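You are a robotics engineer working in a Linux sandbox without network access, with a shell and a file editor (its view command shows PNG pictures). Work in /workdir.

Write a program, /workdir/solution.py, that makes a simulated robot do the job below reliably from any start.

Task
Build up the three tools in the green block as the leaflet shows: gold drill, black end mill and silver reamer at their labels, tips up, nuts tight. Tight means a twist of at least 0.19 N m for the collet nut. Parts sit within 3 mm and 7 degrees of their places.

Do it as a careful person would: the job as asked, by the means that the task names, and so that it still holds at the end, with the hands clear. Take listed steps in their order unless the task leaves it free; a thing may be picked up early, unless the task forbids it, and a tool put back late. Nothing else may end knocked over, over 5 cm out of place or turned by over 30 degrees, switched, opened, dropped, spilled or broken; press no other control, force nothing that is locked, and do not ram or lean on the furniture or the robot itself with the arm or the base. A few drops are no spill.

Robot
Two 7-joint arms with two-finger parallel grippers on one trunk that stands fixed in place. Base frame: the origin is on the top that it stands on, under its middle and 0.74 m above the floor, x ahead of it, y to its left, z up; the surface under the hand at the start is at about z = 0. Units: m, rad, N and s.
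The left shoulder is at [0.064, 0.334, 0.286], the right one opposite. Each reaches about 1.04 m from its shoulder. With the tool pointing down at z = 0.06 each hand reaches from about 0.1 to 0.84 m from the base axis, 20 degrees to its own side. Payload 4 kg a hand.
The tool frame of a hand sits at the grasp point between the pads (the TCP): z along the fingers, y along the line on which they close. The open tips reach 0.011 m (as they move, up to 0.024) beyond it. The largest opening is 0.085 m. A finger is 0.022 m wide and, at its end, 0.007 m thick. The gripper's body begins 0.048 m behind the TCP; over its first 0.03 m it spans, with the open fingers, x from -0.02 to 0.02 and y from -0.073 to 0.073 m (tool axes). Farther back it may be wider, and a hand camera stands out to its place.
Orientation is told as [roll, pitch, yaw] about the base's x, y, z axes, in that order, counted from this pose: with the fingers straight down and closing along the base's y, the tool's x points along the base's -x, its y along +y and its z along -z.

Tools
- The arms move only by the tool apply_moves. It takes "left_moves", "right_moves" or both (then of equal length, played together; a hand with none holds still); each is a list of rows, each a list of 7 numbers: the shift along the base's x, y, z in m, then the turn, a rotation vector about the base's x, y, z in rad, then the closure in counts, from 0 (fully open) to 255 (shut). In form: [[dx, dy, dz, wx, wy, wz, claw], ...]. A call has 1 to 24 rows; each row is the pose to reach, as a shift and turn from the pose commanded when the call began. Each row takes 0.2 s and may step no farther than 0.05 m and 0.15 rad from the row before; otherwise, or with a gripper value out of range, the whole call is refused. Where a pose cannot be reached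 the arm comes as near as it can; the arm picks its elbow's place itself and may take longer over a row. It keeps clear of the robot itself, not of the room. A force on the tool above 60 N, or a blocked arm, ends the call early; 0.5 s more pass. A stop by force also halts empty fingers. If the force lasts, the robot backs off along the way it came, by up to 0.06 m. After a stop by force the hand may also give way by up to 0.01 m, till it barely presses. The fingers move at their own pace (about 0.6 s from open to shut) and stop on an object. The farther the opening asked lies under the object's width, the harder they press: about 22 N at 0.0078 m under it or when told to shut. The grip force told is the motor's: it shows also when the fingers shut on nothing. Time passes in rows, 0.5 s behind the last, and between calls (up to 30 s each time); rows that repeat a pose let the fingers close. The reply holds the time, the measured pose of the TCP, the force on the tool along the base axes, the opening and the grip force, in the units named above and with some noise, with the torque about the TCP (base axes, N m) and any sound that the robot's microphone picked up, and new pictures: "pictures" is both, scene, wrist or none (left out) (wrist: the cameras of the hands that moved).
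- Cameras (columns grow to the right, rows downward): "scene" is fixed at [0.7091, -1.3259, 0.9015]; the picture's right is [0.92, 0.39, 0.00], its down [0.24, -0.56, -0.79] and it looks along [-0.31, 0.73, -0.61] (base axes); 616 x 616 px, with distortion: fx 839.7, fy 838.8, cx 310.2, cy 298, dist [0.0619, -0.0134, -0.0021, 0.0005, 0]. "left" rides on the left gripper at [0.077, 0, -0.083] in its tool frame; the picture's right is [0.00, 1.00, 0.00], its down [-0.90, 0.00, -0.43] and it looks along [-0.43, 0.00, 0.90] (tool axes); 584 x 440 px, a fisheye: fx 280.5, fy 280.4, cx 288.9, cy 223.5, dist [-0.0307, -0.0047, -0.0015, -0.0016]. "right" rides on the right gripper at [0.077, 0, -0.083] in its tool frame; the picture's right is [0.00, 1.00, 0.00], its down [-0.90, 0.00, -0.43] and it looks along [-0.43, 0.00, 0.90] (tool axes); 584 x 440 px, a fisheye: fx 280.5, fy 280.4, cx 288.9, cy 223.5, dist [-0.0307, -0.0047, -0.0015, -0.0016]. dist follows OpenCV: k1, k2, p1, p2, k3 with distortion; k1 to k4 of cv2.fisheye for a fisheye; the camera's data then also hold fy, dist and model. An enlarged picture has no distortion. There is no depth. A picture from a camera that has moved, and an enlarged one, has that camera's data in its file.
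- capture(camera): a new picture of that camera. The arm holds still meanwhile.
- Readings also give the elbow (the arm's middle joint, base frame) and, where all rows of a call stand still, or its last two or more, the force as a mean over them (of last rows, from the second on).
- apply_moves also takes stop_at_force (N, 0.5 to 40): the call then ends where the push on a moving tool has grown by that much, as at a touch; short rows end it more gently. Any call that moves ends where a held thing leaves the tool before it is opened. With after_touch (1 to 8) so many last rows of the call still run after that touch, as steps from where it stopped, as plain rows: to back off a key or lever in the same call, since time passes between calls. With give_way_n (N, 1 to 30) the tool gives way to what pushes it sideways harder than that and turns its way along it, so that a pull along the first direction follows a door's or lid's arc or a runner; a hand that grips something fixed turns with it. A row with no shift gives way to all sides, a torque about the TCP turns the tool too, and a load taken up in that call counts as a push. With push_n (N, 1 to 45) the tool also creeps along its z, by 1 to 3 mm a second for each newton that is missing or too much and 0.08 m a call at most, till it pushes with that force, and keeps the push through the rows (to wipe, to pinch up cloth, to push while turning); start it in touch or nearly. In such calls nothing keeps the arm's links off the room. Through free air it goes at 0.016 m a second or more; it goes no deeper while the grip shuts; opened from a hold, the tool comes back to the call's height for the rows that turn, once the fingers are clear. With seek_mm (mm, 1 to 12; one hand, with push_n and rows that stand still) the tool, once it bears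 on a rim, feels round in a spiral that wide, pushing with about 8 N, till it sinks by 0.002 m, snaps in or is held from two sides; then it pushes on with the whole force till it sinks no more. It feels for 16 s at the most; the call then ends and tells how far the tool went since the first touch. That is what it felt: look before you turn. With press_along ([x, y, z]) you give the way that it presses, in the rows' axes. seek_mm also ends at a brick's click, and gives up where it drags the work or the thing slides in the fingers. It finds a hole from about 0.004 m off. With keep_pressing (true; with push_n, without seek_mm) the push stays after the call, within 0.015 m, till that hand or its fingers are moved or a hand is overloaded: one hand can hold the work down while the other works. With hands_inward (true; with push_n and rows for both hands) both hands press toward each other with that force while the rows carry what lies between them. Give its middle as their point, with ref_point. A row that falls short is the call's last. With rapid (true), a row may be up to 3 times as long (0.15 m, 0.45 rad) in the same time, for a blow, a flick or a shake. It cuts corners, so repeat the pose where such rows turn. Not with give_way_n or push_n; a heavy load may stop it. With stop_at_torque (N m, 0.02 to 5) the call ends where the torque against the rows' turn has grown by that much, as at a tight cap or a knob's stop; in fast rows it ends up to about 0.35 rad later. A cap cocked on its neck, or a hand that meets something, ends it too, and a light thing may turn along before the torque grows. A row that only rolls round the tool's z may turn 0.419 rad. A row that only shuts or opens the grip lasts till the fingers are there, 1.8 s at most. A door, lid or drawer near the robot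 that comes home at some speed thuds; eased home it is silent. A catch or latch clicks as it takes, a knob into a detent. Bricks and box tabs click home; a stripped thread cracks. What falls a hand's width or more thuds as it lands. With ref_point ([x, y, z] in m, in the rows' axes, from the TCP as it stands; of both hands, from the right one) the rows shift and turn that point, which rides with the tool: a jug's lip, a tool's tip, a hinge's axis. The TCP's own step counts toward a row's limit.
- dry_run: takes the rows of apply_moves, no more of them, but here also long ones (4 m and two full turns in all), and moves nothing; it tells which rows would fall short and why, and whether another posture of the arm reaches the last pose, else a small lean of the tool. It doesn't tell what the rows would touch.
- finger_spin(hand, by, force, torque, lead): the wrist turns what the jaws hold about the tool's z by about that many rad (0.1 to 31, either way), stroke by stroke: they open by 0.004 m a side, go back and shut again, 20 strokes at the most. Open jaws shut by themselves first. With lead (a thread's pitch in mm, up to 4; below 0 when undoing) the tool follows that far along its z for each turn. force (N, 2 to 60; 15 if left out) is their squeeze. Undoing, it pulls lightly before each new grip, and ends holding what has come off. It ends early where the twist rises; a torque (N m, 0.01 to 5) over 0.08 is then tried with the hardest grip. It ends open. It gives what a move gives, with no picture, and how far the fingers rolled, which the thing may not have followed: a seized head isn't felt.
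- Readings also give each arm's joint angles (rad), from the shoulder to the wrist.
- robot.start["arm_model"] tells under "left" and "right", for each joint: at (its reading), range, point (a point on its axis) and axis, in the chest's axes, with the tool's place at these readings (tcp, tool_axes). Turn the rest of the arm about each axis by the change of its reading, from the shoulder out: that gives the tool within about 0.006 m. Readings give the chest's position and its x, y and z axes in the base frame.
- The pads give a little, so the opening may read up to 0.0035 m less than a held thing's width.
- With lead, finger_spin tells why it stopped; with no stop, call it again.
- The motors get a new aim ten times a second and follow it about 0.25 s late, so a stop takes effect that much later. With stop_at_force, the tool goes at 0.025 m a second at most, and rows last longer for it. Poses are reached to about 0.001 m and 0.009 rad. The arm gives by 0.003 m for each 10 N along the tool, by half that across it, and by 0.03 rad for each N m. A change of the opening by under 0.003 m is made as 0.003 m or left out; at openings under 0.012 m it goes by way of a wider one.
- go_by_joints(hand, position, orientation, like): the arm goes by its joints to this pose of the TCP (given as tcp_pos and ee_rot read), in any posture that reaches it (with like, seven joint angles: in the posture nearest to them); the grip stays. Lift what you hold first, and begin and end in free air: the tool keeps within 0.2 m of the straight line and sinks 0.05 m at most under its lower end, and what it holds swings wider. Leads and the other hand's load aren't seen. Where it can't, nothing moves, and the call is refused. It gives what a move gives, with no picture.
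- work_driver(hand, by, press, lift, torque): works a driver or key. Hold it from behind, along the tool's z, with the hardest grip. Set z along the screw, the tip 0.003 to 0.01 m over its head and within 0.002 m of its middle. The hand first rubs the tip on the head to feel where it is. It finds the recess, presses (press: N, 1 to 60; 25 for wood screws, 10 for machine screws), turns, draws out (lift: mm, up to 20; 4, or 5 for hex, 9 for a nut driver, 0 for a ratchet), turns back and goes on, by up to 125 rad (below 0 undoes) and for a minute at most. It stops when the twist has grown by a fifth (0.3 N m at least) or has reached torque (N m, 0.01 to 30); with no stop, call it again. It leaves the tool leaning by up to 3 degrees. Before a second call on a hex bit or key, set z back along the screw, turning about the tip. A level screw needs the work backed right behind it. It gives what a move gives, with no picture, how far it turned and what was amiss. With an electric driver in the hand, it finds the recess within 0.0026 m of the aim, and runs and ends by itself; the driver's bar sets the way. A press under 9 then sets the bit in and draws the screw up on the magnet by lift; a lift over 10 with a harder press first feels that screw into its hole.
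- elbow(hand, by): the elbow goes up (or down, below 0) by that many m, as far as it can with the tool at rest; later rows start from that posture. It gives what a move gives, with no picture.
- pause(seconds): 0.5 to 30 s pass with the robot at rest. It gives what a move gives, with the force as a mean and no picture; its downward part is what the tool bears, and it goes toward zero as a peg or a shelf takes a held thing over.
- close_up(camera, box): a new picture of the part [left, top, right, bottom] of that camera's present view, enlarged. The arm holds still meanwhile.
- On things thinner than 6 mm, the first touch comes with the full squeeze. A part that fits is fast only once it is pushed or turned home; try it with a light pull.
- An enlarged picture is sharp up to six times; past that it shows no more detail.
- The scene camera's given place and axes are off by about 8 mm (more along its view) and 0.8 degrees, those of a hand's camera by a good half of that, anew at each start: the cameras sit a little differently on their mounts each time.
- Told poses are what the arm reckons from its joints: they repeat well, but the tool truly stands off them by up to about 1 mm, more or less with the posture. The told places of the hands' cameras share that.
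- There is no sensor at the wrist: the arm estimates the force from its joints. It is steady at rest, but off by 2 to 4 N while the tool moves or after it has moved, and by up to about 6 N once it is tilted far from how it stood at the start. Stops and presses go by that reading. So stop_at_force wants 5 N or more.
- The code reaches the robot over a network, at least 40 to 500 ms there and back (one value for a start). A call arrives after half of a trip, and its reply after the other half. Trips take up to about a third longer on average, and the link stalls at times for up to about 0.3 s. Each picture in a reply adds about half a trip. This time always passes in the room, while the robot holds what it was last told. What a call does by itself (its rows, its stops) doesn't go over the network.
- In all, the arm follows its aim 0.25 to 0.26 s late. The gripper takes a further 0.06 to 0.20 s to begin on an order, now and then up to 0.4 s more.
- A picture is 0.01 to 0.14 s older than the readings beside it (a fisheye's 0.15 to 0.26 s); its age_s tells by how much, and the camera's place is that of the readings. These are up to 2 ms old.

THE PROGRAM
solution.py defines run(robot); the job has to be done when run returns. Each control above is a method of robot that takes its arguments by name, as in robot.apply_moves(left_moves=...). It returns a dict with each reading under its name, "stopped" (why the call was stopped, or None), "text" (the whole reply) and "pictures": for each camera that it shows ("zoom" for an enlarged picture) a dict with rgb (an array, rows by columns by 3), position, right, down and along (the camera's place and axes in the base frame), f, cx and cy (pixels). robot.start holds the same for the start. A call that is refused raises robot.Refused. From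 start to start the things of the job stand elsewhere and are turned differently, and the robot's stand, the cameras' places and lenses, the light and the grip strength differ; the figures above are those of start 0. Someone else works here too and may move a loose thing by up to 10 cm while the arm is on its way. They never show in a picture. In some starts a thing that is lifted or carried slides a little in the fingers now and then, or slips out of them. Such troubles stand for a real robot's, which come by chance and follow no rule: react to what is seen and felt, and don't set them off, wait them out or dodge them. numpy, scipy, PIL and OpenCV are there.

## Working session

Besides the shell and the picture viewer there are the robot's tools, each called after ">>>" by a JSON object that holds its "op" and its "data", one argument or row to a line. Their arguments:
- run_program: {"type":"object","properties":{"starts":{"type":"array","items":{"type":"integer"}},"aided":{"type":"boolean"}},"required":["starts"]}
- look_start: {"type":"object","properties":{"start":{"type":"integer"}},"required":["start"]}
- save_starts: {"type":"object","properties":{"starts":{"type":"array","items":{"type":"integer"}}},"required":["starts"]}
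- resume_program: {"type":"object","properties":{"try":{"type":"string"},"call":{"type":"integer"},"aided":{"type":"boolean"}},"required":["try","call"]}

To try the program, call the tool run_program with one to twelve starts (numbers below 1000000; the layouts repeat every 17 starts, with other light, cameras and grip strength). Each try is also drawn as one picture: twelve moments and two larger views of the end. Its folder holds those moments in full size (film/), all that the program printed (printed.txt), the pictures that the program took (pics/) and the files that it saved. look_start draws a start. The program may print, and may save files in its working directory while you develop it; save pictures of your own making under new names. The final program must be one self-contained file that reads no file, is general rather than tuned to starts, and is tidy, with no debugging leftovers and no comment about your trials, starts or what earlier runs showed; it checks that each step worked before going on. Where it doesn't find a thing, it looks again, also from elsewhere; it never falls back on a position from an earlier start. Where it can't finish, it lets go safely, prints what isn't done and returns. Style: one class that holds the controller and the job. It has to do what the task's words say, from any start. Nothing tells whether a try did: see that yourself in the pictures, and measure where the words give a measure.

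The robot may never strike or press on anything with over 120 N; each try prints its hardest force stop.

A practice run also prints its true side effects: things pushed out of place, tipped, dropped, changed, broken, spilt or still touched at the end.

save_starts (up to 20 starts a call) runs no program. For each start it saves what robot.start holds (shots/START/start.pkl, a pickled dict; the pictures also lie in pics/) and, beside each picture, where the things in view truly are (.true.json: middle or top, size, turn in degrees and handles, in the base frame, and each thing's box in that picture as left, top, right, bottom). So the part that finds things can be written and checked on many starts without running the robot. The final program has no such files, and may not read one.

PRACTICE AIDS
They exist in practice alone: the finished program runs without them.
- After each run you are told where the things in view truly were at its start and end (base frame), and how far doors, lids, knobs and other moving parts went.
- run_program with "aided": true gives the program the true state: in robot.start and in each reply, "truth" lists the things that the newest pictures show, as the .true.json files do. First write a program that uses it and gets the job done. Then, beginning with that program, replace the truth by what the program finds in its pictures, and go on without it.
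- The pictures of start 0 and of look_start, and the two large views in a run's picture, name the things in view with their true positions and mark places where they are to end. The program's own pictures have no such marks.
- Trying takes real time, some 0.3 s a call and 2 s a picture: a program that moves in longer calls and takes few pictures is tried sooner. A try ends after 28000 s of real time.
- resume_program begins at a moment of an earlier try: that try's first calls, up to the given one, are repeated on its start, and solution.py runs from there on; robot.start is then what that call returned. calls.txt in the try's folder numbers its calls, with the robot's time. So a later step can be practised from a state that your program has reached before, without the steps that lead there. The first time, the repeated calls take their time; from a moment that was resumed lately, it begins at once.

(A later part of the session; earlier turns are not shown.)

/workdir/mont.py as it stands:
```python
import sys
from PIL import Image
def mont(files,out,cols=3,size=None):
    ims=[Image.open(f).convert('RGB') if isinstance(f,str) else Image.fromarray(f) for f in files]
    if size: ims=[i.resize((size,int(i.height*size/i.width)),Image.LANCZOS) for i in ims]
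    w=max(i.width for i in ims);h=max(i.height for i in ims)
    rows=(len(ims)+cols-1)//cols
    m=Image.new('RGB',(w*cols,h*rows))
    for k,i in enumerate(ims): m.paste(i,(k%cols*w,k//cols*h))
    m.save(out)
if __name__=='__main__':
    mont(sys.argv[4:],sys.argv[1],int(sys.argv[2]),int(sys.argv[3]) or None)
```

```bash
cd /workdir; grep -v -E 'go_by|apply (2|3) ' runs/023_start3/log.txt | awk '/===== install/{p=1} p' | cut -c1-230 | head -150
```

```text
[61 115s 151r] ===== install ['chuck', 0.0]
[61 115s 152r] take chuck mid [0.449  0.2407 0.049 ] tilt 0.0 score 0.42 ERR [-0.  -0.3  0. ] true tilt 0 slot err -2 socket 0.0
[66 124s 161r] hover chuck mid [0.4489 0.2418 0.049 ] tilt 0.0 score 0.38 ERR [-0.1  0.8  0. ] true tilt 0 slot err -1
[67 127s 163r]     apply 8 {'stop_at_force': 9} [0.4482 0.2413 0.0938] [ 0.    -0.002 -3.126] F [ 0.4  0.4 -0.3] Tz 0.25 w 0.0435 0.1 q [ 0.22  0.51 -0.    1.97  0.    0.66 -0.24] 
[69 132s 169r]     apply 11  [0.4484 0.2416 0.2215] [ 0.    -0.002 -3.126] F [ 1.3  0.5 -6.3] Tz 0.06 w 0.0315 22.6 q [ 0.22  0.3  -0.    1.79  0.    1.05 -0.24] 
[69 132s 169r] seen chuck mid [0.4489 0.2418 0.049 ] tilt 0.0 score 0.38 ERR [-0.1  0.8  0. ] true tilt 0 slot err -1
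[69 132s 169r] taken [ 0.4482  0.2412  0.0938  0.     -0.002  -3.126 ] held [0.0009 0.     0.0938] [-0.002  0.    -1.   ]
[73 136s 179r] held chuck mid [0.2964 0.2685 0.1757] tilt 0.3 score 0.20 ERR [ 0.4 -0.5 -0.3] true tilt 0 slot err -0 dfoot [0.1 0.2 0.7] daxis [-0.002 -0.003  0.   ] True
[75 146s 192r]     apply 24 {'stop_at_force': 7} [0.296  0.2691 0.1081] [-0.011 -0.007  2.159] F [ 4.  -1.5 -0.5] Tz 0.23 w 0.0315 22.8 q [ 0.25  0.23 -0.01  2.42  0.03  0.49  0.69] 
[77 151s 197r]     apply 10  [0.2947 0.2693 0.2199] [-0.003 -0.007  2.157] F [ 0.6  0.  -0.8] Tz -0.14 w 0.0432 0.1 q [ 0.23 -0.04 -0.02  2.21  0.01  0.98  0.72] 
[78 151s 200r] sight chuck mid [0.2962 0.2689 0.0633] tilt 0.0 score 0.80 ERR [-0.8 -0.1  0.3] true tilt 0 slot err 8 foot 0.0143 axis off [0. 0. 0.]
[78 151s 200r] ===== install ['chuck', -0.095]
[78 151s 201r] take chuck mid [0.2472 0.5161 0.049 ] tilt 0.0 score 0.44 ERR [0.2 0.1 0. ] true tilt 0 slot err -1 socket -0.095
[83 161s 211r] hover chuck mid [0.2467 0.5166 0.049 ] tilt 0.0 score 0.46 ERR [-0.3  0.6  0. ] true tilt 0 slot err -1
[84 163s 213r]     apply 8 {'stop_at_force': 9} [0.2465 0.5162 0.0943] [-0.005  0.002 -3.049] F [ 1.3 -0.4  1.5] Tz 0.28 w 0.0432 0.1 q [-0.75  0.3   0.04  2.39 -0.02  0.44  0.72] 
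[86 167s 220r]     apply 11  [0.2459 0.5162 0.221 ] [-0.005  0.002 -3.049] F [ 0.4 -0.9 -6.2] Tz -0.11 w 0.0312 22.6 q [-0.73  0.    0.06  2.16  0.    0.97  0.7 ] 
[86 167s 220r] seen chuck mid [0.2467 0.5166 0.049 ] tilt 0.0 score 0.46 ERR [-0.3  0.6  0. ] true tilt 0 slot err -1
[86 167s 220r] taken [ 0.2462  0.5158  0.0945 -0.004   0.     -3.049 ] held [0.0005 0.     0.0945] [ 0. -0. -1.]
[89 171s 228r] held chuck mid [0.363  0.3366 0.1754] tilt 0.7 score 0.24 ERR [-0.   1.6 -0.6] true tilt 0 slot err -1 dfoot [-0.9  0.7  0.2] daxis [ 0.001 -0.013  0.   ] True
[91 181s 241r]     apply 24 {'stop_at_force': 7} [0.3631 0.3364 0.1137] [-0.016 -0.006  1.487] F [ 1.5  0.  -7.5] Tz 0.2 w 0.0312 22.9 q [-0.04  0.31 -0.02  2.26  0.02  0.56  1.66] stopped in row 23 (left hand): the force on the t
[93 185s 245r]     apply 10  [0.3624 0.3358 0.2221] [-0.011 -0.001  1.485] F [ 1.8  0.  -1.7] Tz 0.01 w 0.0432 0.1 q [-0.06  0.09 -0.04  2.07  0.    0.98  1.67] 
[94 185s 247r] sight chuck mid [0.3635 0.336  0.065 ] tilt 0.0 score 0.92 ERR [-0.5  0.   2. ] true tilt 0 slot err 8 foot 0.016 axis off [0. 0. 0.]
[94 185s 247r] ===== install ['chuck', 0.095]
[94 185s 247r] take chuck mid [0.2356 0.3669 0.049 ] tilt 0.0 score 0.41 ERR [0.6 0.9 0. ] true tilt 0 slot err 0 socket 0.095
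[98 194s 257r] hover chuck mid [0.2347 0.3669 0.049 ] tilt 0.0 score 0.47 ERR [-0.3  0.9  0. ] true tilt 0 slot err -3
[99 197s 259r]     apply 8 {'stop_at_force': 9} [0.2347 0.3668 0.0942] [-0.004 -0.169 -3.091] F [ 1.2 -0.6 -1.2] Tz 0.25 w 0.0432 0.1 q [-0.16  0.27  0.01  2.49  0.04  0.55  0.09] 
[101 201s 267r]     apply 11  [0.2352 0.3672 0.221 ] [-0.004 -0.169 -3.091] F [ 0.8 -0.1 -6.6] Tz 0.15 w 0.0315 23.2 q [-0.16 -0.07  0.01  2.24  0.03  1.13  0.11] 
[101 201s 267r] seen chuck mid [0.2347 0.3669 0.049 ] tilt 0.0 score 0.47 ERR [-0.3  0.9  0. ] true tilt 0 slot err -3
[101 201s 267r] taken [ 0.2348  0.3668  0.0944 -0.004  -0.169  -3.091 ] held [0.0157 0.     0.0931] [-0.1682 -0.     -0.9858]
[106 208s 280r] held chuck mid [0.2289 0.2027 0.1754] tilt 0.1 score 0.29 ERR [-0.1  1.7 -0.6] true tilt 1 slot err -3 dfoot [-1.  -0.1  0.2] daxis [ 0.     0.002 -0.   ] True
[108 217s 293r]     apply 24 {'stop_at_force': 7} [0.2292 0.201  0.1146] [ 0.002 -0.164  1.356] F [ 0.2 -0.6 -1.3] Tz 0.05 w 0.0315 22.2 q [ 0.83  0.22 -0.01  2.43  0.24  0.61  0.74] stopped in row 22 (left hand): the force on the
[110 222s 298r]     apply 10  [0.2285 0.1999 0.2217] [ 0.005 -0.168  1.354] F [ 1.8 -0.7 -0.6] Tz -0.13 w 0.0432 0.1 q [ 0.8  -0.04 -0.04  2.22  0.15  1.07  0.86] 
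[111 222s 300r] sight chuck mid [0.2291 0.2016 0.0648] tilt 0.0 score 0.85 ERR [-0.9 -0.4  1.8] true tilt 0 slot err 8 foot 0.0158 axis off [0. 0. 0.]
[111 222s 300r] ===== install ['collet', 0.0]
[111 222s 301r] take collet mid [0.1957 0.4268 0.0175] tilt 0.0 score 0.39 ERR [-1.3 -0.2 -0.5] true tilt 0 socket 0.0
[118 234s 312r] hover collet mid [0.1957 0.4271 0.0175] tilt 0.0 score 0.43 ERR [-1.3  0.1 -0.5] true tilt 0
[119 239s 317r]     apply 17 {'stop_at_force': 9} [0.2004 0.4304 0.0429] [-0.002 -0.351 -2.557] F [ 0.7  0.3 -0.1] Tz 0.24 w 0.036 0.1 q [-0.59  0.56  0.03  2.4  -0.01  0.53  0.04] 
[121 244s 322r]     apply 11  [0.2005 0.4302 0.17  ] [-0.002 -0.351 -2.557] F [ 0.5 -1.4 -2.4] Tz -0.16 w 0.0249 22.4 q [-0.57  0.18  0.04  2.26  0.    1.06  0.03] 
[121 244s 322r] seen collet mid [0.1957 0.4271 0.0175] tilt 0.0 score 0.43 ERR [-1.3  0.1 -0.5] true tilt 0
[121 244s 322r] taken [ 0.2005  0.4305  0.0432 -0.002  -0.351  -2.557 ] held [0.0093 0.     0.0426] [-0.3438 -0.     -0.939 ]
[124 247s 328r] held collet mid [0.2954 0.2693 0.1444] tilt 0.6 score 0.28 ERR [-1.6  0.3  0.4] true tilt 0 dfoot [-1.2  0.1  0.1] daxis [ 0.003 -0.009 -0.001] True
[126 255s 336r]     apply 24 {'stop_at_force': 7} [0.3017 0.2669 0.1384] [-0.01  -0.349  2.887] F [ 2.6 -0.4  1.2] Tz 0.15 w 0.0249 22.7 q [ 0.26  0.39  0.    2.08  0.01  1.02 -0.01] 
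[128 258s 339r]     apply 5  [0.3026 0.2672 0.1698] [-0.01  -0.347  2.896] F [ 1.1 -1.  -1.5] Tz -0.09 w 0.036 0.1 q [ 0.26  0.33  0.    2.04  0.01  1.13 -0.01] 
[129 258s 341r] sight collet mid [0.2964 0.2688 0.1064] tilt 0.0 score 0.53 ERR [-0.6 -0.2  0.4] true tilt 0 foot 0.0889 axis off [0.4 0.4 0. ]
[129 258s 341r] ===== install ['collet', -0.095]
[129 258s 341r] take collet mid [0.4048 0.1841 0.0175] tilt 0.0 score 0.51 ERR [-1.2  0.1 -0.5] true tilt 0 socket -0.095
[133 266s 350r] hover collet mid [0.4051 0.1835 0.0175] tilt 0.0 score 0.54 ERR [-0.9 -0.5 -0.5] true tilt 0
[134 271s 354r]     apply 16 {'stop_at_force': 9} [0.4059 0.1859 0.0437] [ 0.    -0.176 -2.037] F [ 0.9  0.1 -0.2] Tz 0.39 w 0.036 0.1 q [ 0.23  0.61 -0.03  2.07 -0.32  0.52 -1.08] 
[136 275s 359r]     apply 11  [0.4066 0.1857 0.1709] [ 0.    -0.174 -2.037] F [ 0.9  0.4 -2. ] Tz -0.09 w 0.0249 23.4 q [ 0.28  0.35  0.04  1.93 -0.23  0.91 -1.2 ] 
[136 275s 359r] seen collet mid [0.4051 0.1835 0.0175] tilt 0.0 score 0.54 ERR [-0.9 -0.5 -0.5] true tilt 0
[136 275s 359r] taken [ 0.4061  0.1858  0.0441  0.     -0.176  -2.037 ] held [0.0052 0.     0.0439] [-0.1751  0.     -0.9846]
[139 278s 364r] held collet mid [0.3629 0.3345 0.1426] tilt 0.3 score 0.27 ERR [-0.1 -2.5 -1.4] true tilt 0 dfoot [-1.3 -0.5  2.3] daxis [ 0.003  0.003 -0.001] True
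[141 286s 374r]     apply 24 {'stop_at_force': 7} [0.364  0.3395 0.1382] [ 0.01  -0.178 -1.482] F [ 1.7 -1.2  2.3] Tz 0.21 w 0.0249 22.7 q [-0.2   0.26  0.02  2.22 -0.29  0.69 -1.22] 
[143 289s 377r]     apply 5  [0.3634 0.3399 0.1735] [ 0.005 -0.171 -1.482] F [ 0.8 -1.6 -2.6] Tz 0.05 w 0.036 0.1 q [-0.18  0.19  0.04  2.16 -0.24  0.82 -1.28] 
[144 289s 379r] sight collet mid [0.364  0.3357 0.1063] tilt 0.0 score 0.57 ERR [-0.  -0.3  0.3] true tilt 0 foot 0.0888 axis off [ 0.4 -0.4  0. ]
[144 289s 379r] ===== install ['collet', 0.095]
[144 289s 379r] take collet mid [0.1801 0.3294 0.0175] tilt 0.0 score 0.51 ERR [-0.9 -0.6 -0.5] true tilt 0 socket 0.095
[150 302s 394r] hover collet mid [0.1797 0.3298 0.0175] tilt 0.0 score 0.52 ERR [-1.3 -0.2 -0.5] true tilt 0
[151 307s 399r]     apply 17 {'stop_at_force': 9} [0.1866 0.3332 0.0422] [ 0.007 -0.525 -2.747] F [ 2.5 -2.5 -0.4] Tz 0.0 w 0.036 0.1 q [-0.26  0.64 -0.02  2.42 -0.13  0.6  -0.04] 
[153 312s 405r]     apply 11  [0.1867 0.3333 0.1689] [ 0.007 -0.525 -2.747] F [ 2.2 -1.  -2.5] Tz -0.16 w 0.0249 22.7 q [-0.25  0.24 -0.01  2.3  -0.09  1.13 -0.1 ] 
[153 312s 405r] seen collet mid [0.1797 0.3298 0.0175] tilt 0.0 score 0.52 ERR [-1.3 -0.2 -0.5] true tilt 0
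[153 312s 405r] taken [ 0.1865  0.3332  0.0422  0.007  -0.527  -2.747 ] held [0.0146 0.     0.0403] [-0.503   0.     -0.8643]
[157 315s 415r] held collet mid [0.2277 0.202  0.1444] tilt 0.4 score 0.35 ERR [-2.3 -0.   0.4] true tilt 0 dfoot [-0.6 -1.1  0.2] daxis [ 0.004  0.005 -0.002] True
[159 323s 425r]     apply 24 {'stop_at_force': 7} [0.2363 0.2036 0.1382] [ 0.005 -0.52  -2.714] F [ 1.  -0.7 -1. ] Tz 0.16 w 0.0249 22.8 q [ 0.17  0.39 -0.02  2.21 -0.34  1.   -0.37] 
[161 326s 428r]     apply 5  [0.2368 0.2049 0.1692] [ 0.005 -0.52  -2.714] F [ 1.1 -1.5 -2. ] Tz -0.14 w 0.036 0.2 q [ 0.17  0.31 -0.02  2.17 -0.32  1.11 -0.4 ] 
[162 326s 430r] sight collet mid [0.2289 0.2016 0.1059] tilt 0.0 score 0.46 ERR [-1.1  0.6 -0.1] true tilt 0 foot 0.0884 axis off [-0.2  0.5  0. ]
[162 326s 430r] ===== install ['mill', 0.0]
[162 326s 430r] take mill mid [0.1466 0.0713 0.041 ] tilt 0.0 score 0.62 ERR [-0.4  0.3  0. ] true tilt 0 socket 0.0
[170 343s 448r] hover mill mid [0.1473 0.0706 0.041 ] tilt 0.0 score 0.71 ERR [ 0.3 -0.4  0. ] true tilt 0
[171 346s 451r]     apply 11 {'stop_at_force': 9} [0.1475 0.0704 0.0763] [0.003 0.    2.318] F [ 1.4 -1.2  1.1] Tz 0.36 w 0.0213 0.0 q [ 1.22  0.38 -0.03  2.38  0.02  0.38 -0.44] 
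[173 351s 459r]     apply 11  [0.1469 0.0705 0.1973] [0.003 0.002 2.326] F [ 1.8 -0.8 -0.9] Tz 0.02 w 0.0099 22.6 q [ 1.19  0.07 -0.05  2.18  0.    0.88 -0.43] 
[173 351s 459r] seen mill mid [0.1473 0.0706 0.041 ] tilt 0.0 score 0.71 ERR [ 0.3 -0.4  0. ] true tilt 0
[173 351s 459r] taken [0.1475 0.0703 0.0765 0.003  0.002  2.326 ] held [-0.0005  0.      0.0705] [ 0.002  0.    -1.   ]
[179 364s 479r] held mill mid [0.2953 0.2697 0.1498] tilt 5.2 score 0.37 ERR [ -0.7   0.7 -20.2] true tilt 0 dfoot [-4.2 -0.4 19.9] daxis [0.089 0.    0.004] False
[182 366s 484r] held mill mid [0.2947 0.2692 0.1682] tilt 10.2 score 0.44 ERR [ -1.3   0.2 -21.8] true tilt 5 dfoot [-7.9  0.3  0.2] daxis [ 0.173 -0.01   0.031] False
[186 373s 494r] held mill mid [0.2969 0.2693 0.1701] tilt 0.3 score 0.48 ERR [  1.9   3.3 -21.9] true tilt 15 dfoot [0.7 0.  0.1] daxis [ 0.007 -0.002  0.002] True
[188 380s 501r]     apply 24 {'stop_at_force': 7} [0.29   0.256  0.1909] [-0.017  0.278 -2.182] F [0.8 0.5 3.1] Tz 0.26 w 0.0099 22.9 q [ 0.46  0.03 -0.21  2.31  0.37  0.87 -1.88] stopped in row 19 (left hand): the force on the to
[189 397s 539r] PRINT Once more: the mill does not go in.
[193 400s 546r] held mill mid [0.2939 0.2648 0.1695] tilt 5.5 score 0.46 ERR [  0.9   1.8 -23.5] true tilt 8 dfoot [-6.5  1.2 -1.4] daxis [ 0.082 -0.029  0.028] False
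[196 402s 551r] held mill mid [0.296  0.269  0.1679] tilt 1.0 score 0.44 ERR [  2.    4.  -25.1] true tilt 13 dfoot [-0.5 -0.8  2. ] daxis [ 0.001  0.016 -0.   ] True
[198 409s 559r]     apply 24 {'stop_at_force': 7} [0.2876 0.2574 0.1985] [-0.03   0.358 -2.365] F [1.  0.4 1.9] Tz 0.19 w 0.0099 22.8 q [ 0.72 -0.01 -0.06  2.35  0.47  0.88 -1.87] stopped in row 16 (left hand): the force on the to
[201 418s 573r]     apply 6  [0.2872 0.2569 0.2268] [-0.023  0.365 -2.365] F [1.9 0.1 1.3] Tz 0.19 w 0.0216 0.1 q [ 0.72 -0.08 -0.07  2.29  0.44  0.99 -1.82] 
[202 418s 575r] sight mill mid [0.2969 0.2676 0.123 ] tilt 0.0 score 0.54 ERR [ 89.9 -99.4 118. ] true tilt 90 foot 0.088 axis off [ 0.4 -0.8  0. ]
[202 418s 575r] ===== install ['drill', -0.095]
[202 418s 575r] take drill mid [0.0939 0.1198 0.044 ] tilt 0.0 score 0.71 ERR [-0.1  0.8  0. ] true tilt 0 socket -0.095
[208 429s 587r] hover drill mid [0.0942 0.1192 0.044 ] tilt 0.0 score 0.67 ERR [0.2 0.2 0. ] true tilt 0
[209 433s 590r]     apply 11 {'stop_at_force': 9} [0.095  0.1168 0.0764] [ 0.    -0.176  1.792] F [2.3 0.1 1.6] Tz 0.44 w 0.0216 0.0 q [ 1.36  0.39 -0.04  2.39  0.02  0.54 -0.06] 
[211 437s 597r]     apply 11  [0.0949 0.1167 0.1972] [ 0.    -0.176  1.792] F [ 1.5  0.2 -0.2] Tz 0.01 w 0.0099 22.8 q [ 1.32  0.08 -0.07  2.2  -0.    1.04 -0.05] 
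[211 437s 597r] seen drill mid [0.0942 0.1192 0.044 ] tilt 0.0 score 0.67 ERR [0.2 0.2 0. ] true tilt 0
[211 437s 597r] taken [ 0.095   0.1167  0.0764  0.     -0.175   1.792 ] held [0.0097 0.     0.0698] [-0.1741 -0.     -0.9847]
[217 451s 621r] held drill mid [0.3614 0.3361 0.1727] tilt 0.1 score 0.38 ERR [-1.6  0.1 -0.3] true tilt 0 dfoot [-1.7 -0.6  0.1] daxis [ 0.  0. -0.] True
[219 460s 632r]     apply 24 {'stop_at_force': 7} [0.3674 0.3365 0.1584] [ 0.002 -0.176 -3.063] F [ 0.4 -0.6  1. ] Tz 0.12 w 0.0096 23.0 q [-0.01  0.33  0.03  2.02 -0.02  0.97 -0.02] stopped in row 24 (left hand): the force on the
[221 463s 636r]     apply 6  [0.3673 0.3364 0.2057] [-0.007 -0.173 -3.06 ] F [ 2.   0.  -1.4] Tz 0.07 w 0.0219 0.1 q [ 0.    0.25  0.04  1.94 -0.01  1.12 -0.04] 
[222 463s 638r] sight drill mid [0.3633 0.3366 0.1248] tilt 0.0 score 0.75 ERR [-1.7  0.6 -1.2] true tilt 0 foot 0.0868 axis off [0.1 0.5 0. ]
[222 463s 638r] ===== install ['reamer', 0.095]
[222 463s 638r] take reamer mid [0.0415 0.1683 0.046 ] tilt 0.0 score 0.71 ERR [-0.5  0.3  0. ] true tilt 0 socket 0.095
[228 477s 654r] hover reamer mid [0.0416 0.1678 0.046 ] tilt 0.0 score 0.70 ERR [-0.4 -0.2  0. ] true tilt 0
[229 481s 657r]     apply 11 {'stop_at_force': 9} [0.0411 0.1631 0.0753] [-0.002 -0.349  1.454] F [0.4 0.7 1.1] Tz 0.13 w 0.0216 0.0 q [ 1.64  0.44 -0.05  2.4   0.04  0.65 -0.04] 
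[231 485s 664r]     apply 11  [0.0414 0.1628 0.1965] [-0.002 -0.347  1.454] F [ 1.4  0.6 -0.8] Tz -0.18 w 0.0099 22.9 q [ 1.6   0.11 -0.09  2.22  0.01  1.16 -0.01] 
[231 485s 664r] seen reamer mid [0.0416 0.1678 0.046 ] tilt 0.0 score 0.70 ERR [-0.4 -0.2  0. ] true tilt 0
[231 485s 664r] taken [ 0.0411  0.1631  0.0755 -0.002  -0.349   1.454 ] held [0.0193 0.     0.0669] [-0.342  -0.     -0.9397]
[238 497s 682r] held reamer mid [0.2271 0.2022 0.1751] tilt 0.3 score 0.40 ERR [-0.9  0.2  0.1] true tilt 0 dfoot [-2.  -0.3  0. ] daxis [ 0.003 -0.002 -0.001] True
[240 506s 693r]     apply 24 {'stop_at_force': 7} [0.2348 0.2032 0.1575] [-0.005 -0.347 -2.705] F [ 0.  -1.2  1.3] Tz 0.14 w 0.0099 23.5 q [ 0.28  0.22 -0.01  2.26 -0.28  0.94 -0.54] stopped in row 24 (left hand): the force on the
[242 509s 696r]     apply 6  [0.2348 0.2046 0.2037] [-0.005 -0.347 -2.705] F [ 2.1 -0.3 -0.2] Tz -0.02 w 0.0219 0.0 q [ 0.28  0.11 -0.01  2.18 -0.25  1.12 -0.59] 
[243 509s 698r] sight reamer mid [0.2291 0.2018 0.1276] tilt 0.0 score 0.86 ERR [-0.9 -0.2 -0.4] true tilt 0 foot 0.0876 axis off [0.1 0.3 0. ]
[243 509s 698r] ===== install ['nut', 0.0]
[243 509s 699r] take nut mid [0.1073 0.0285 0.035 ] tilt 0.0 score 0.43 ERR [-0.7  0.5  0. ] true tilt 0 socket 0.0
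[249 524s 714r] hover nut mid [0.1078 0.0286 0.035 ] tilt 0.0 score 0.67 ERR [-0.2  0.6  0. ] true tilt 0
[250 528s 718r]     apply 15 {'stop_at_force': 9} [0.1078 0.0283 0.0492] [-0.005 -0.004  3.02 ] F [ 1.8 -0.4  1. ] Tz 0.19 w 0.0528 0.1 q [ 1.39  0.5  -0.02  2.3   0.02  0.35 -1.31] 
[252 532s 725r]     apply 9  [0.1079 0.0281 0.1521] [-0.003 -0.004  3.02 ] F [ 2.1  0.  -2. ] Tz -0.01 w 0.042 22.9 q [ 1.38  0.23 -0.03  2.18  0.01  0.74 -1.3 ] 
[252 532s 725r] seen nut mid [0.1078 0.0286 0.035 ] tilt 0.0 score 0.67 ERR [-0.2  0.6  0. ] true tilt 0
[252 532s 725r] taken [ 0.1078  0.0283  0.0494 -0.003  -0.004   3.02  ] held [0.0001 0.     0.0254] [-0.004 -0.    -1.   ]
[257 542s 747r] held nut mid [0.2942 0.2648 0.174 ] tilt 0.5 score 0.25 ERR [-1.8 -3.2 -7. ] true tilt 0 dfoot [-4.   0.3  6.5] daxis [ 0.002 -0.012  0.   ] True
[259 550s 758r]     apply 24 {'stop_at_force': 7} [0.299  0.271  0.1378] [-0.012  0.    -2.183] F [ 1.1 -0.5 -1. ] Tz 0.3 w 0.042 22.5 q [ 0.42  0.15  0.2   2.36 -0.04  0.64 -1.14] 
[261 554s 763r]     apply 7  [0.2982 0.2715 0.2023] [-0.018 -0.002 -2.181] F [ 1.2  0.1 -1.7] Tz -0.22 w 0.0537 0.0 q [ 0.44  0.    0.2   2.23  0.    0.92 -1.2 ] 
[262 554s 764r] sight nut mid [0.2968 0.2676 0.1271] tilt 0.0 score 0.33 ERR [-2.2 -4.4  6.1] true tilt 10 foot 0.1161 axis off [ 0.2 -0.9  0. ]
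[262 554s 764r] PRINT Once more: the nut sits too high.
[263 556s 766r] take nut mid [0.2968 0.2676 0.1271] tilt 0.0 score 0.33 ERR [-2.2 -4.4  6.1] true tilt 10 socket 0.0
[271 564s 777r] hover nut mid [0.301  0.2765 0.1271] tilt 0.0 score 0.34 ERR [2.  4.5 6.1] true tilt 10
[272 566s 778r]     apply 5 {'stop_at_force': 9} [0.3016 0.2762 0.1408] [-0.003 -0.004 -2.217] F [0.8 0.5 1.3] Tz 0.26 w 0.0537 0.0 q [ 0.22  0.14  0.01  2.36 -0.    0.65 -1.13] 
[274 569s 783r]     apply 5  [0.3013 0.2762 0.1811] [-0.002 -0.002 -2.217] F [ 1.4  1.  -1.6] Tz -0.12 w 0.042 22.6 q [ 0.22  0.04  0.01  2.28 -0.    0.82 -1.13] 
[274 569s 783r] seen nut mid [0.301  0.2765 0.1271] tilt 0.0 score 0.34 ERR [2.  4.5 6.1] true tilt 10
[274 569s 783r] taken [ 0.3016  0.2761  0.1407 -0.002  -0.004  -2.217 ] held [0.0001 0.     0.0246] [-0.004 -0.    -1.   ]
[277 570s 788r] held nut mid [0.2913 0.2607 0.169 ] tilt 4.9 score 0.29 ERR [-2.7 -3.3 -5. ] true tilt 10 dfoot [-9.9 -0.2 12. ] daxis [ 0.088 -0.003  0.004] False
[280 573s 792r] held nut mid [0.2964 0.2684 0.1817] tilt 0.3 score 0.31 ERR [-1.6 -2.6 -5.3] true tilt 6 dfoot [ 0.  -0.2 -0.7] daxis [ 0.    -0.003  0.   ] True
[282 580s 803r]     apply 24 {'stop_at_force': 7} [0.2987 0.2715 0.1417] [-0.003  0.087 -2.187] F [ 1.3  0.2 -0.8] Tz 0.25 w 0.042 23.1 q [ 0.3   0.13 -0.05  2.38  0.16  0.62 -1.43] 
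[284 584s 807r]     apply 7  [0.2993 0.272  0.2069] [-0.005  0.08  -2.187] F [ 1.3  0.4 -1. ] Tz 0.16 w 0.0537 0.1 q [ 0.28 -0.02 -0.05  2.25  0.1   0.9  -1.34] 
[285 584s 809r] sight nut mid [0.2964 0.2692 0.1198] tilt 0.0 score 0.72 ERR [-0.6  1.2  0.8] true tilt 0 foot 0.1088 axis off [0.1 0.5 0. ]
[285 584s 809r] ===== install ['nut', -0.095]
[285 584s 810r] take nut mid [0.0546 0.0775 0.035 ] tilt 0.0 score 0.47 ERR [-0.4  0.5  0. ] true tilt 0 socket -0.095
[290 594s 822r] hover nut mid [0.0548 0.0773 0.035 ] tilt 0.0 score 0.59 ERR [-0.2  0.3  0. ] true tilt 0
[291 598s 826r]     apply 15 {'stop_at_force': 9} [0.0546 0.0767 0.0486] [ 0.     0.002 -2.037] F [ 0.4 -0.5  0.6] Tz 0.13 w 0.0537 0.0 q [ 1.58  0.45 -0.01  2.46  0.02  0.23 -2.72] 
[293 603s 834r]     apply 9  [0.0549 0.0767 0.1519] [ 0.002  0.    -2.037] F [ 0.6 -1.2 -2.6] Tz -0.03 w 0.042 22.9 q [ 1.57  0.13 -0.02  2.32  0.    0.69 -2.7 ] 
[293 603s 834r] seen nut mid [0.0548 0.0773 0.035 ] tilt 0.0 score 0.59 ERR [-0.2  0.3  0. ] true tilt 0
[293 603s 834r] taken [ 0.0547  0.0765  0.0488  0.002   0.     -2.037 ] held [0.0007 0.     0.0248] [-0.  0. -1.]
[299 613s 855r] held nut mid [0.3622 0.3365 0.1869] tilt 0.3 score 0.23 ERR [-0.8  0.5 -0.1] true tilt 0 dfoot [ 0.3 -0.9 -0. ] daxis [0.003 0.003 0.   ] True
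[301 622s 869r]     apply 24 {'stop_at_force': 7} [0.3649 0.3354 0.133 ] [ 0.003 -0.002 -0.782] F [-0.8 -1.   1.1] Tz 0.19 w 0.042 22.4 q [ 0.01  0.27  0.03  2.22 -0.01  0.65 -2.33] stopped in row 24 (left hand): the force on the 
[303 625s 873r]     apply 7  [0.3646 0.3351 0.2009] [ 0.     0.007 -0.78 ] F [ 2.  -0.5  0.3] Tz -0.04 w 0.0531 0.1 q [ 0.02  0.14  0.04  2.09 -0.    0.92 -2.34] 
[304 625s 874r] sight nut mid [0.3646 0.3348 0.1182] tilt 0.0 score 0.44 ERR [ 0.6 -1.2 -0.8] true tilt 0 foot 0.1072 axis off [-1.6 -4.3  0. ]
[304 625s 874r] ===== install ['nut', 0.095]
[304 625s 874r] take nut mid [0.0014 0.1259 0.035 ] tilt 0.0 score 0.53 ERR [-0.6 -0.1  0. ] true tilt 0 socket 0.095
[310 639s 893r] hover nut mid [0.0017 0.1258 0.035 ] tilt 0.0 score 0.65 ERR [-0.3 -0.2  0. ] true tilt 0
[311 644s 896r]     apply 15 {'stop_at_force': 9} [0.0004 0.1255 0.0487] [ 0.     0.175 -2.738] F [ 0.2 -0.2  0.3] Tz 0.29 w 0.0531 0.0 q [ 2.05  0.46  0.04  2.48  0.29  0.34 -2.7 ] 
[313 648s 902r]     apply 9  [0.0002 0.1256 0.1513] [ 0.     0.18  -2.738] F [ 1.4  0.8 -2.5] Tz 0.02 w 0.042 22.5 q [ 1.98  0.14 -0.04  2.34  0.17  0.81 -2.55] 
[313 648s 902r] seen nut mid [0.0017 0.1258 0.035 ] tilt 0.0 score 0.65 ERR [-0.3 -0.2  0. ] true tilt 0
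[313 648s 902r] taken [ 0.0003  0.1256  0.0487  0.      0.18   -2.738 ] held [-0.0031  0.      0.0245] [ 0.179   0.     -0.9838]
[317 654s 914r] held nut mid [0.2292 0.203  0.1916] tilt 0.4 score 0.23 ERR [0.2 1.  0.6] true tilt 0 dfoot [ 1.1 -0.3 -0.3] daxis [-0.001  0.    -0.   ] True
[319 662s 924r]     apply 24 {'stop_at_force': 7} [0.2291 0.1995 0.1326] [ 0.     0.18  -1.829] F [1.2 0.7 1.1] Tz 0.21 w 0.042 22.9 q [ 0.97  0.16  0.12  2.4   0.2   0.69 -2.33] stopped in row 24 (left hand): the force on the too
[321 666s 928r]     apply 7  [0.2292 0.1986 0.2042] [ 0.002  0.178 -1.838] F [ 1.  -0.8  0.2] Tz 0.02 w 0.0537 0.1 q [ 0.97 -0.01  0.1   2.26  0.18  1.   -2.28] 
[322 666s 930r] sight nut mid [0.2291 0.2012 0.1177] tilt 0.0 score 0.65 ERR [-0.9  0.2 -1.3] true tilt 0 foot 0.1067 axis off [ 0.2 -0.4  0. ]
```

```bash
cd /workdir; python3 mont.py /tmp/m.png 5 380 runs/023_start3/o_*held.jpg; python3 mont.py /tmp/m2.png 5 380 runs/023_start3/o_*sight.jpg
```

```text
(no output)
```

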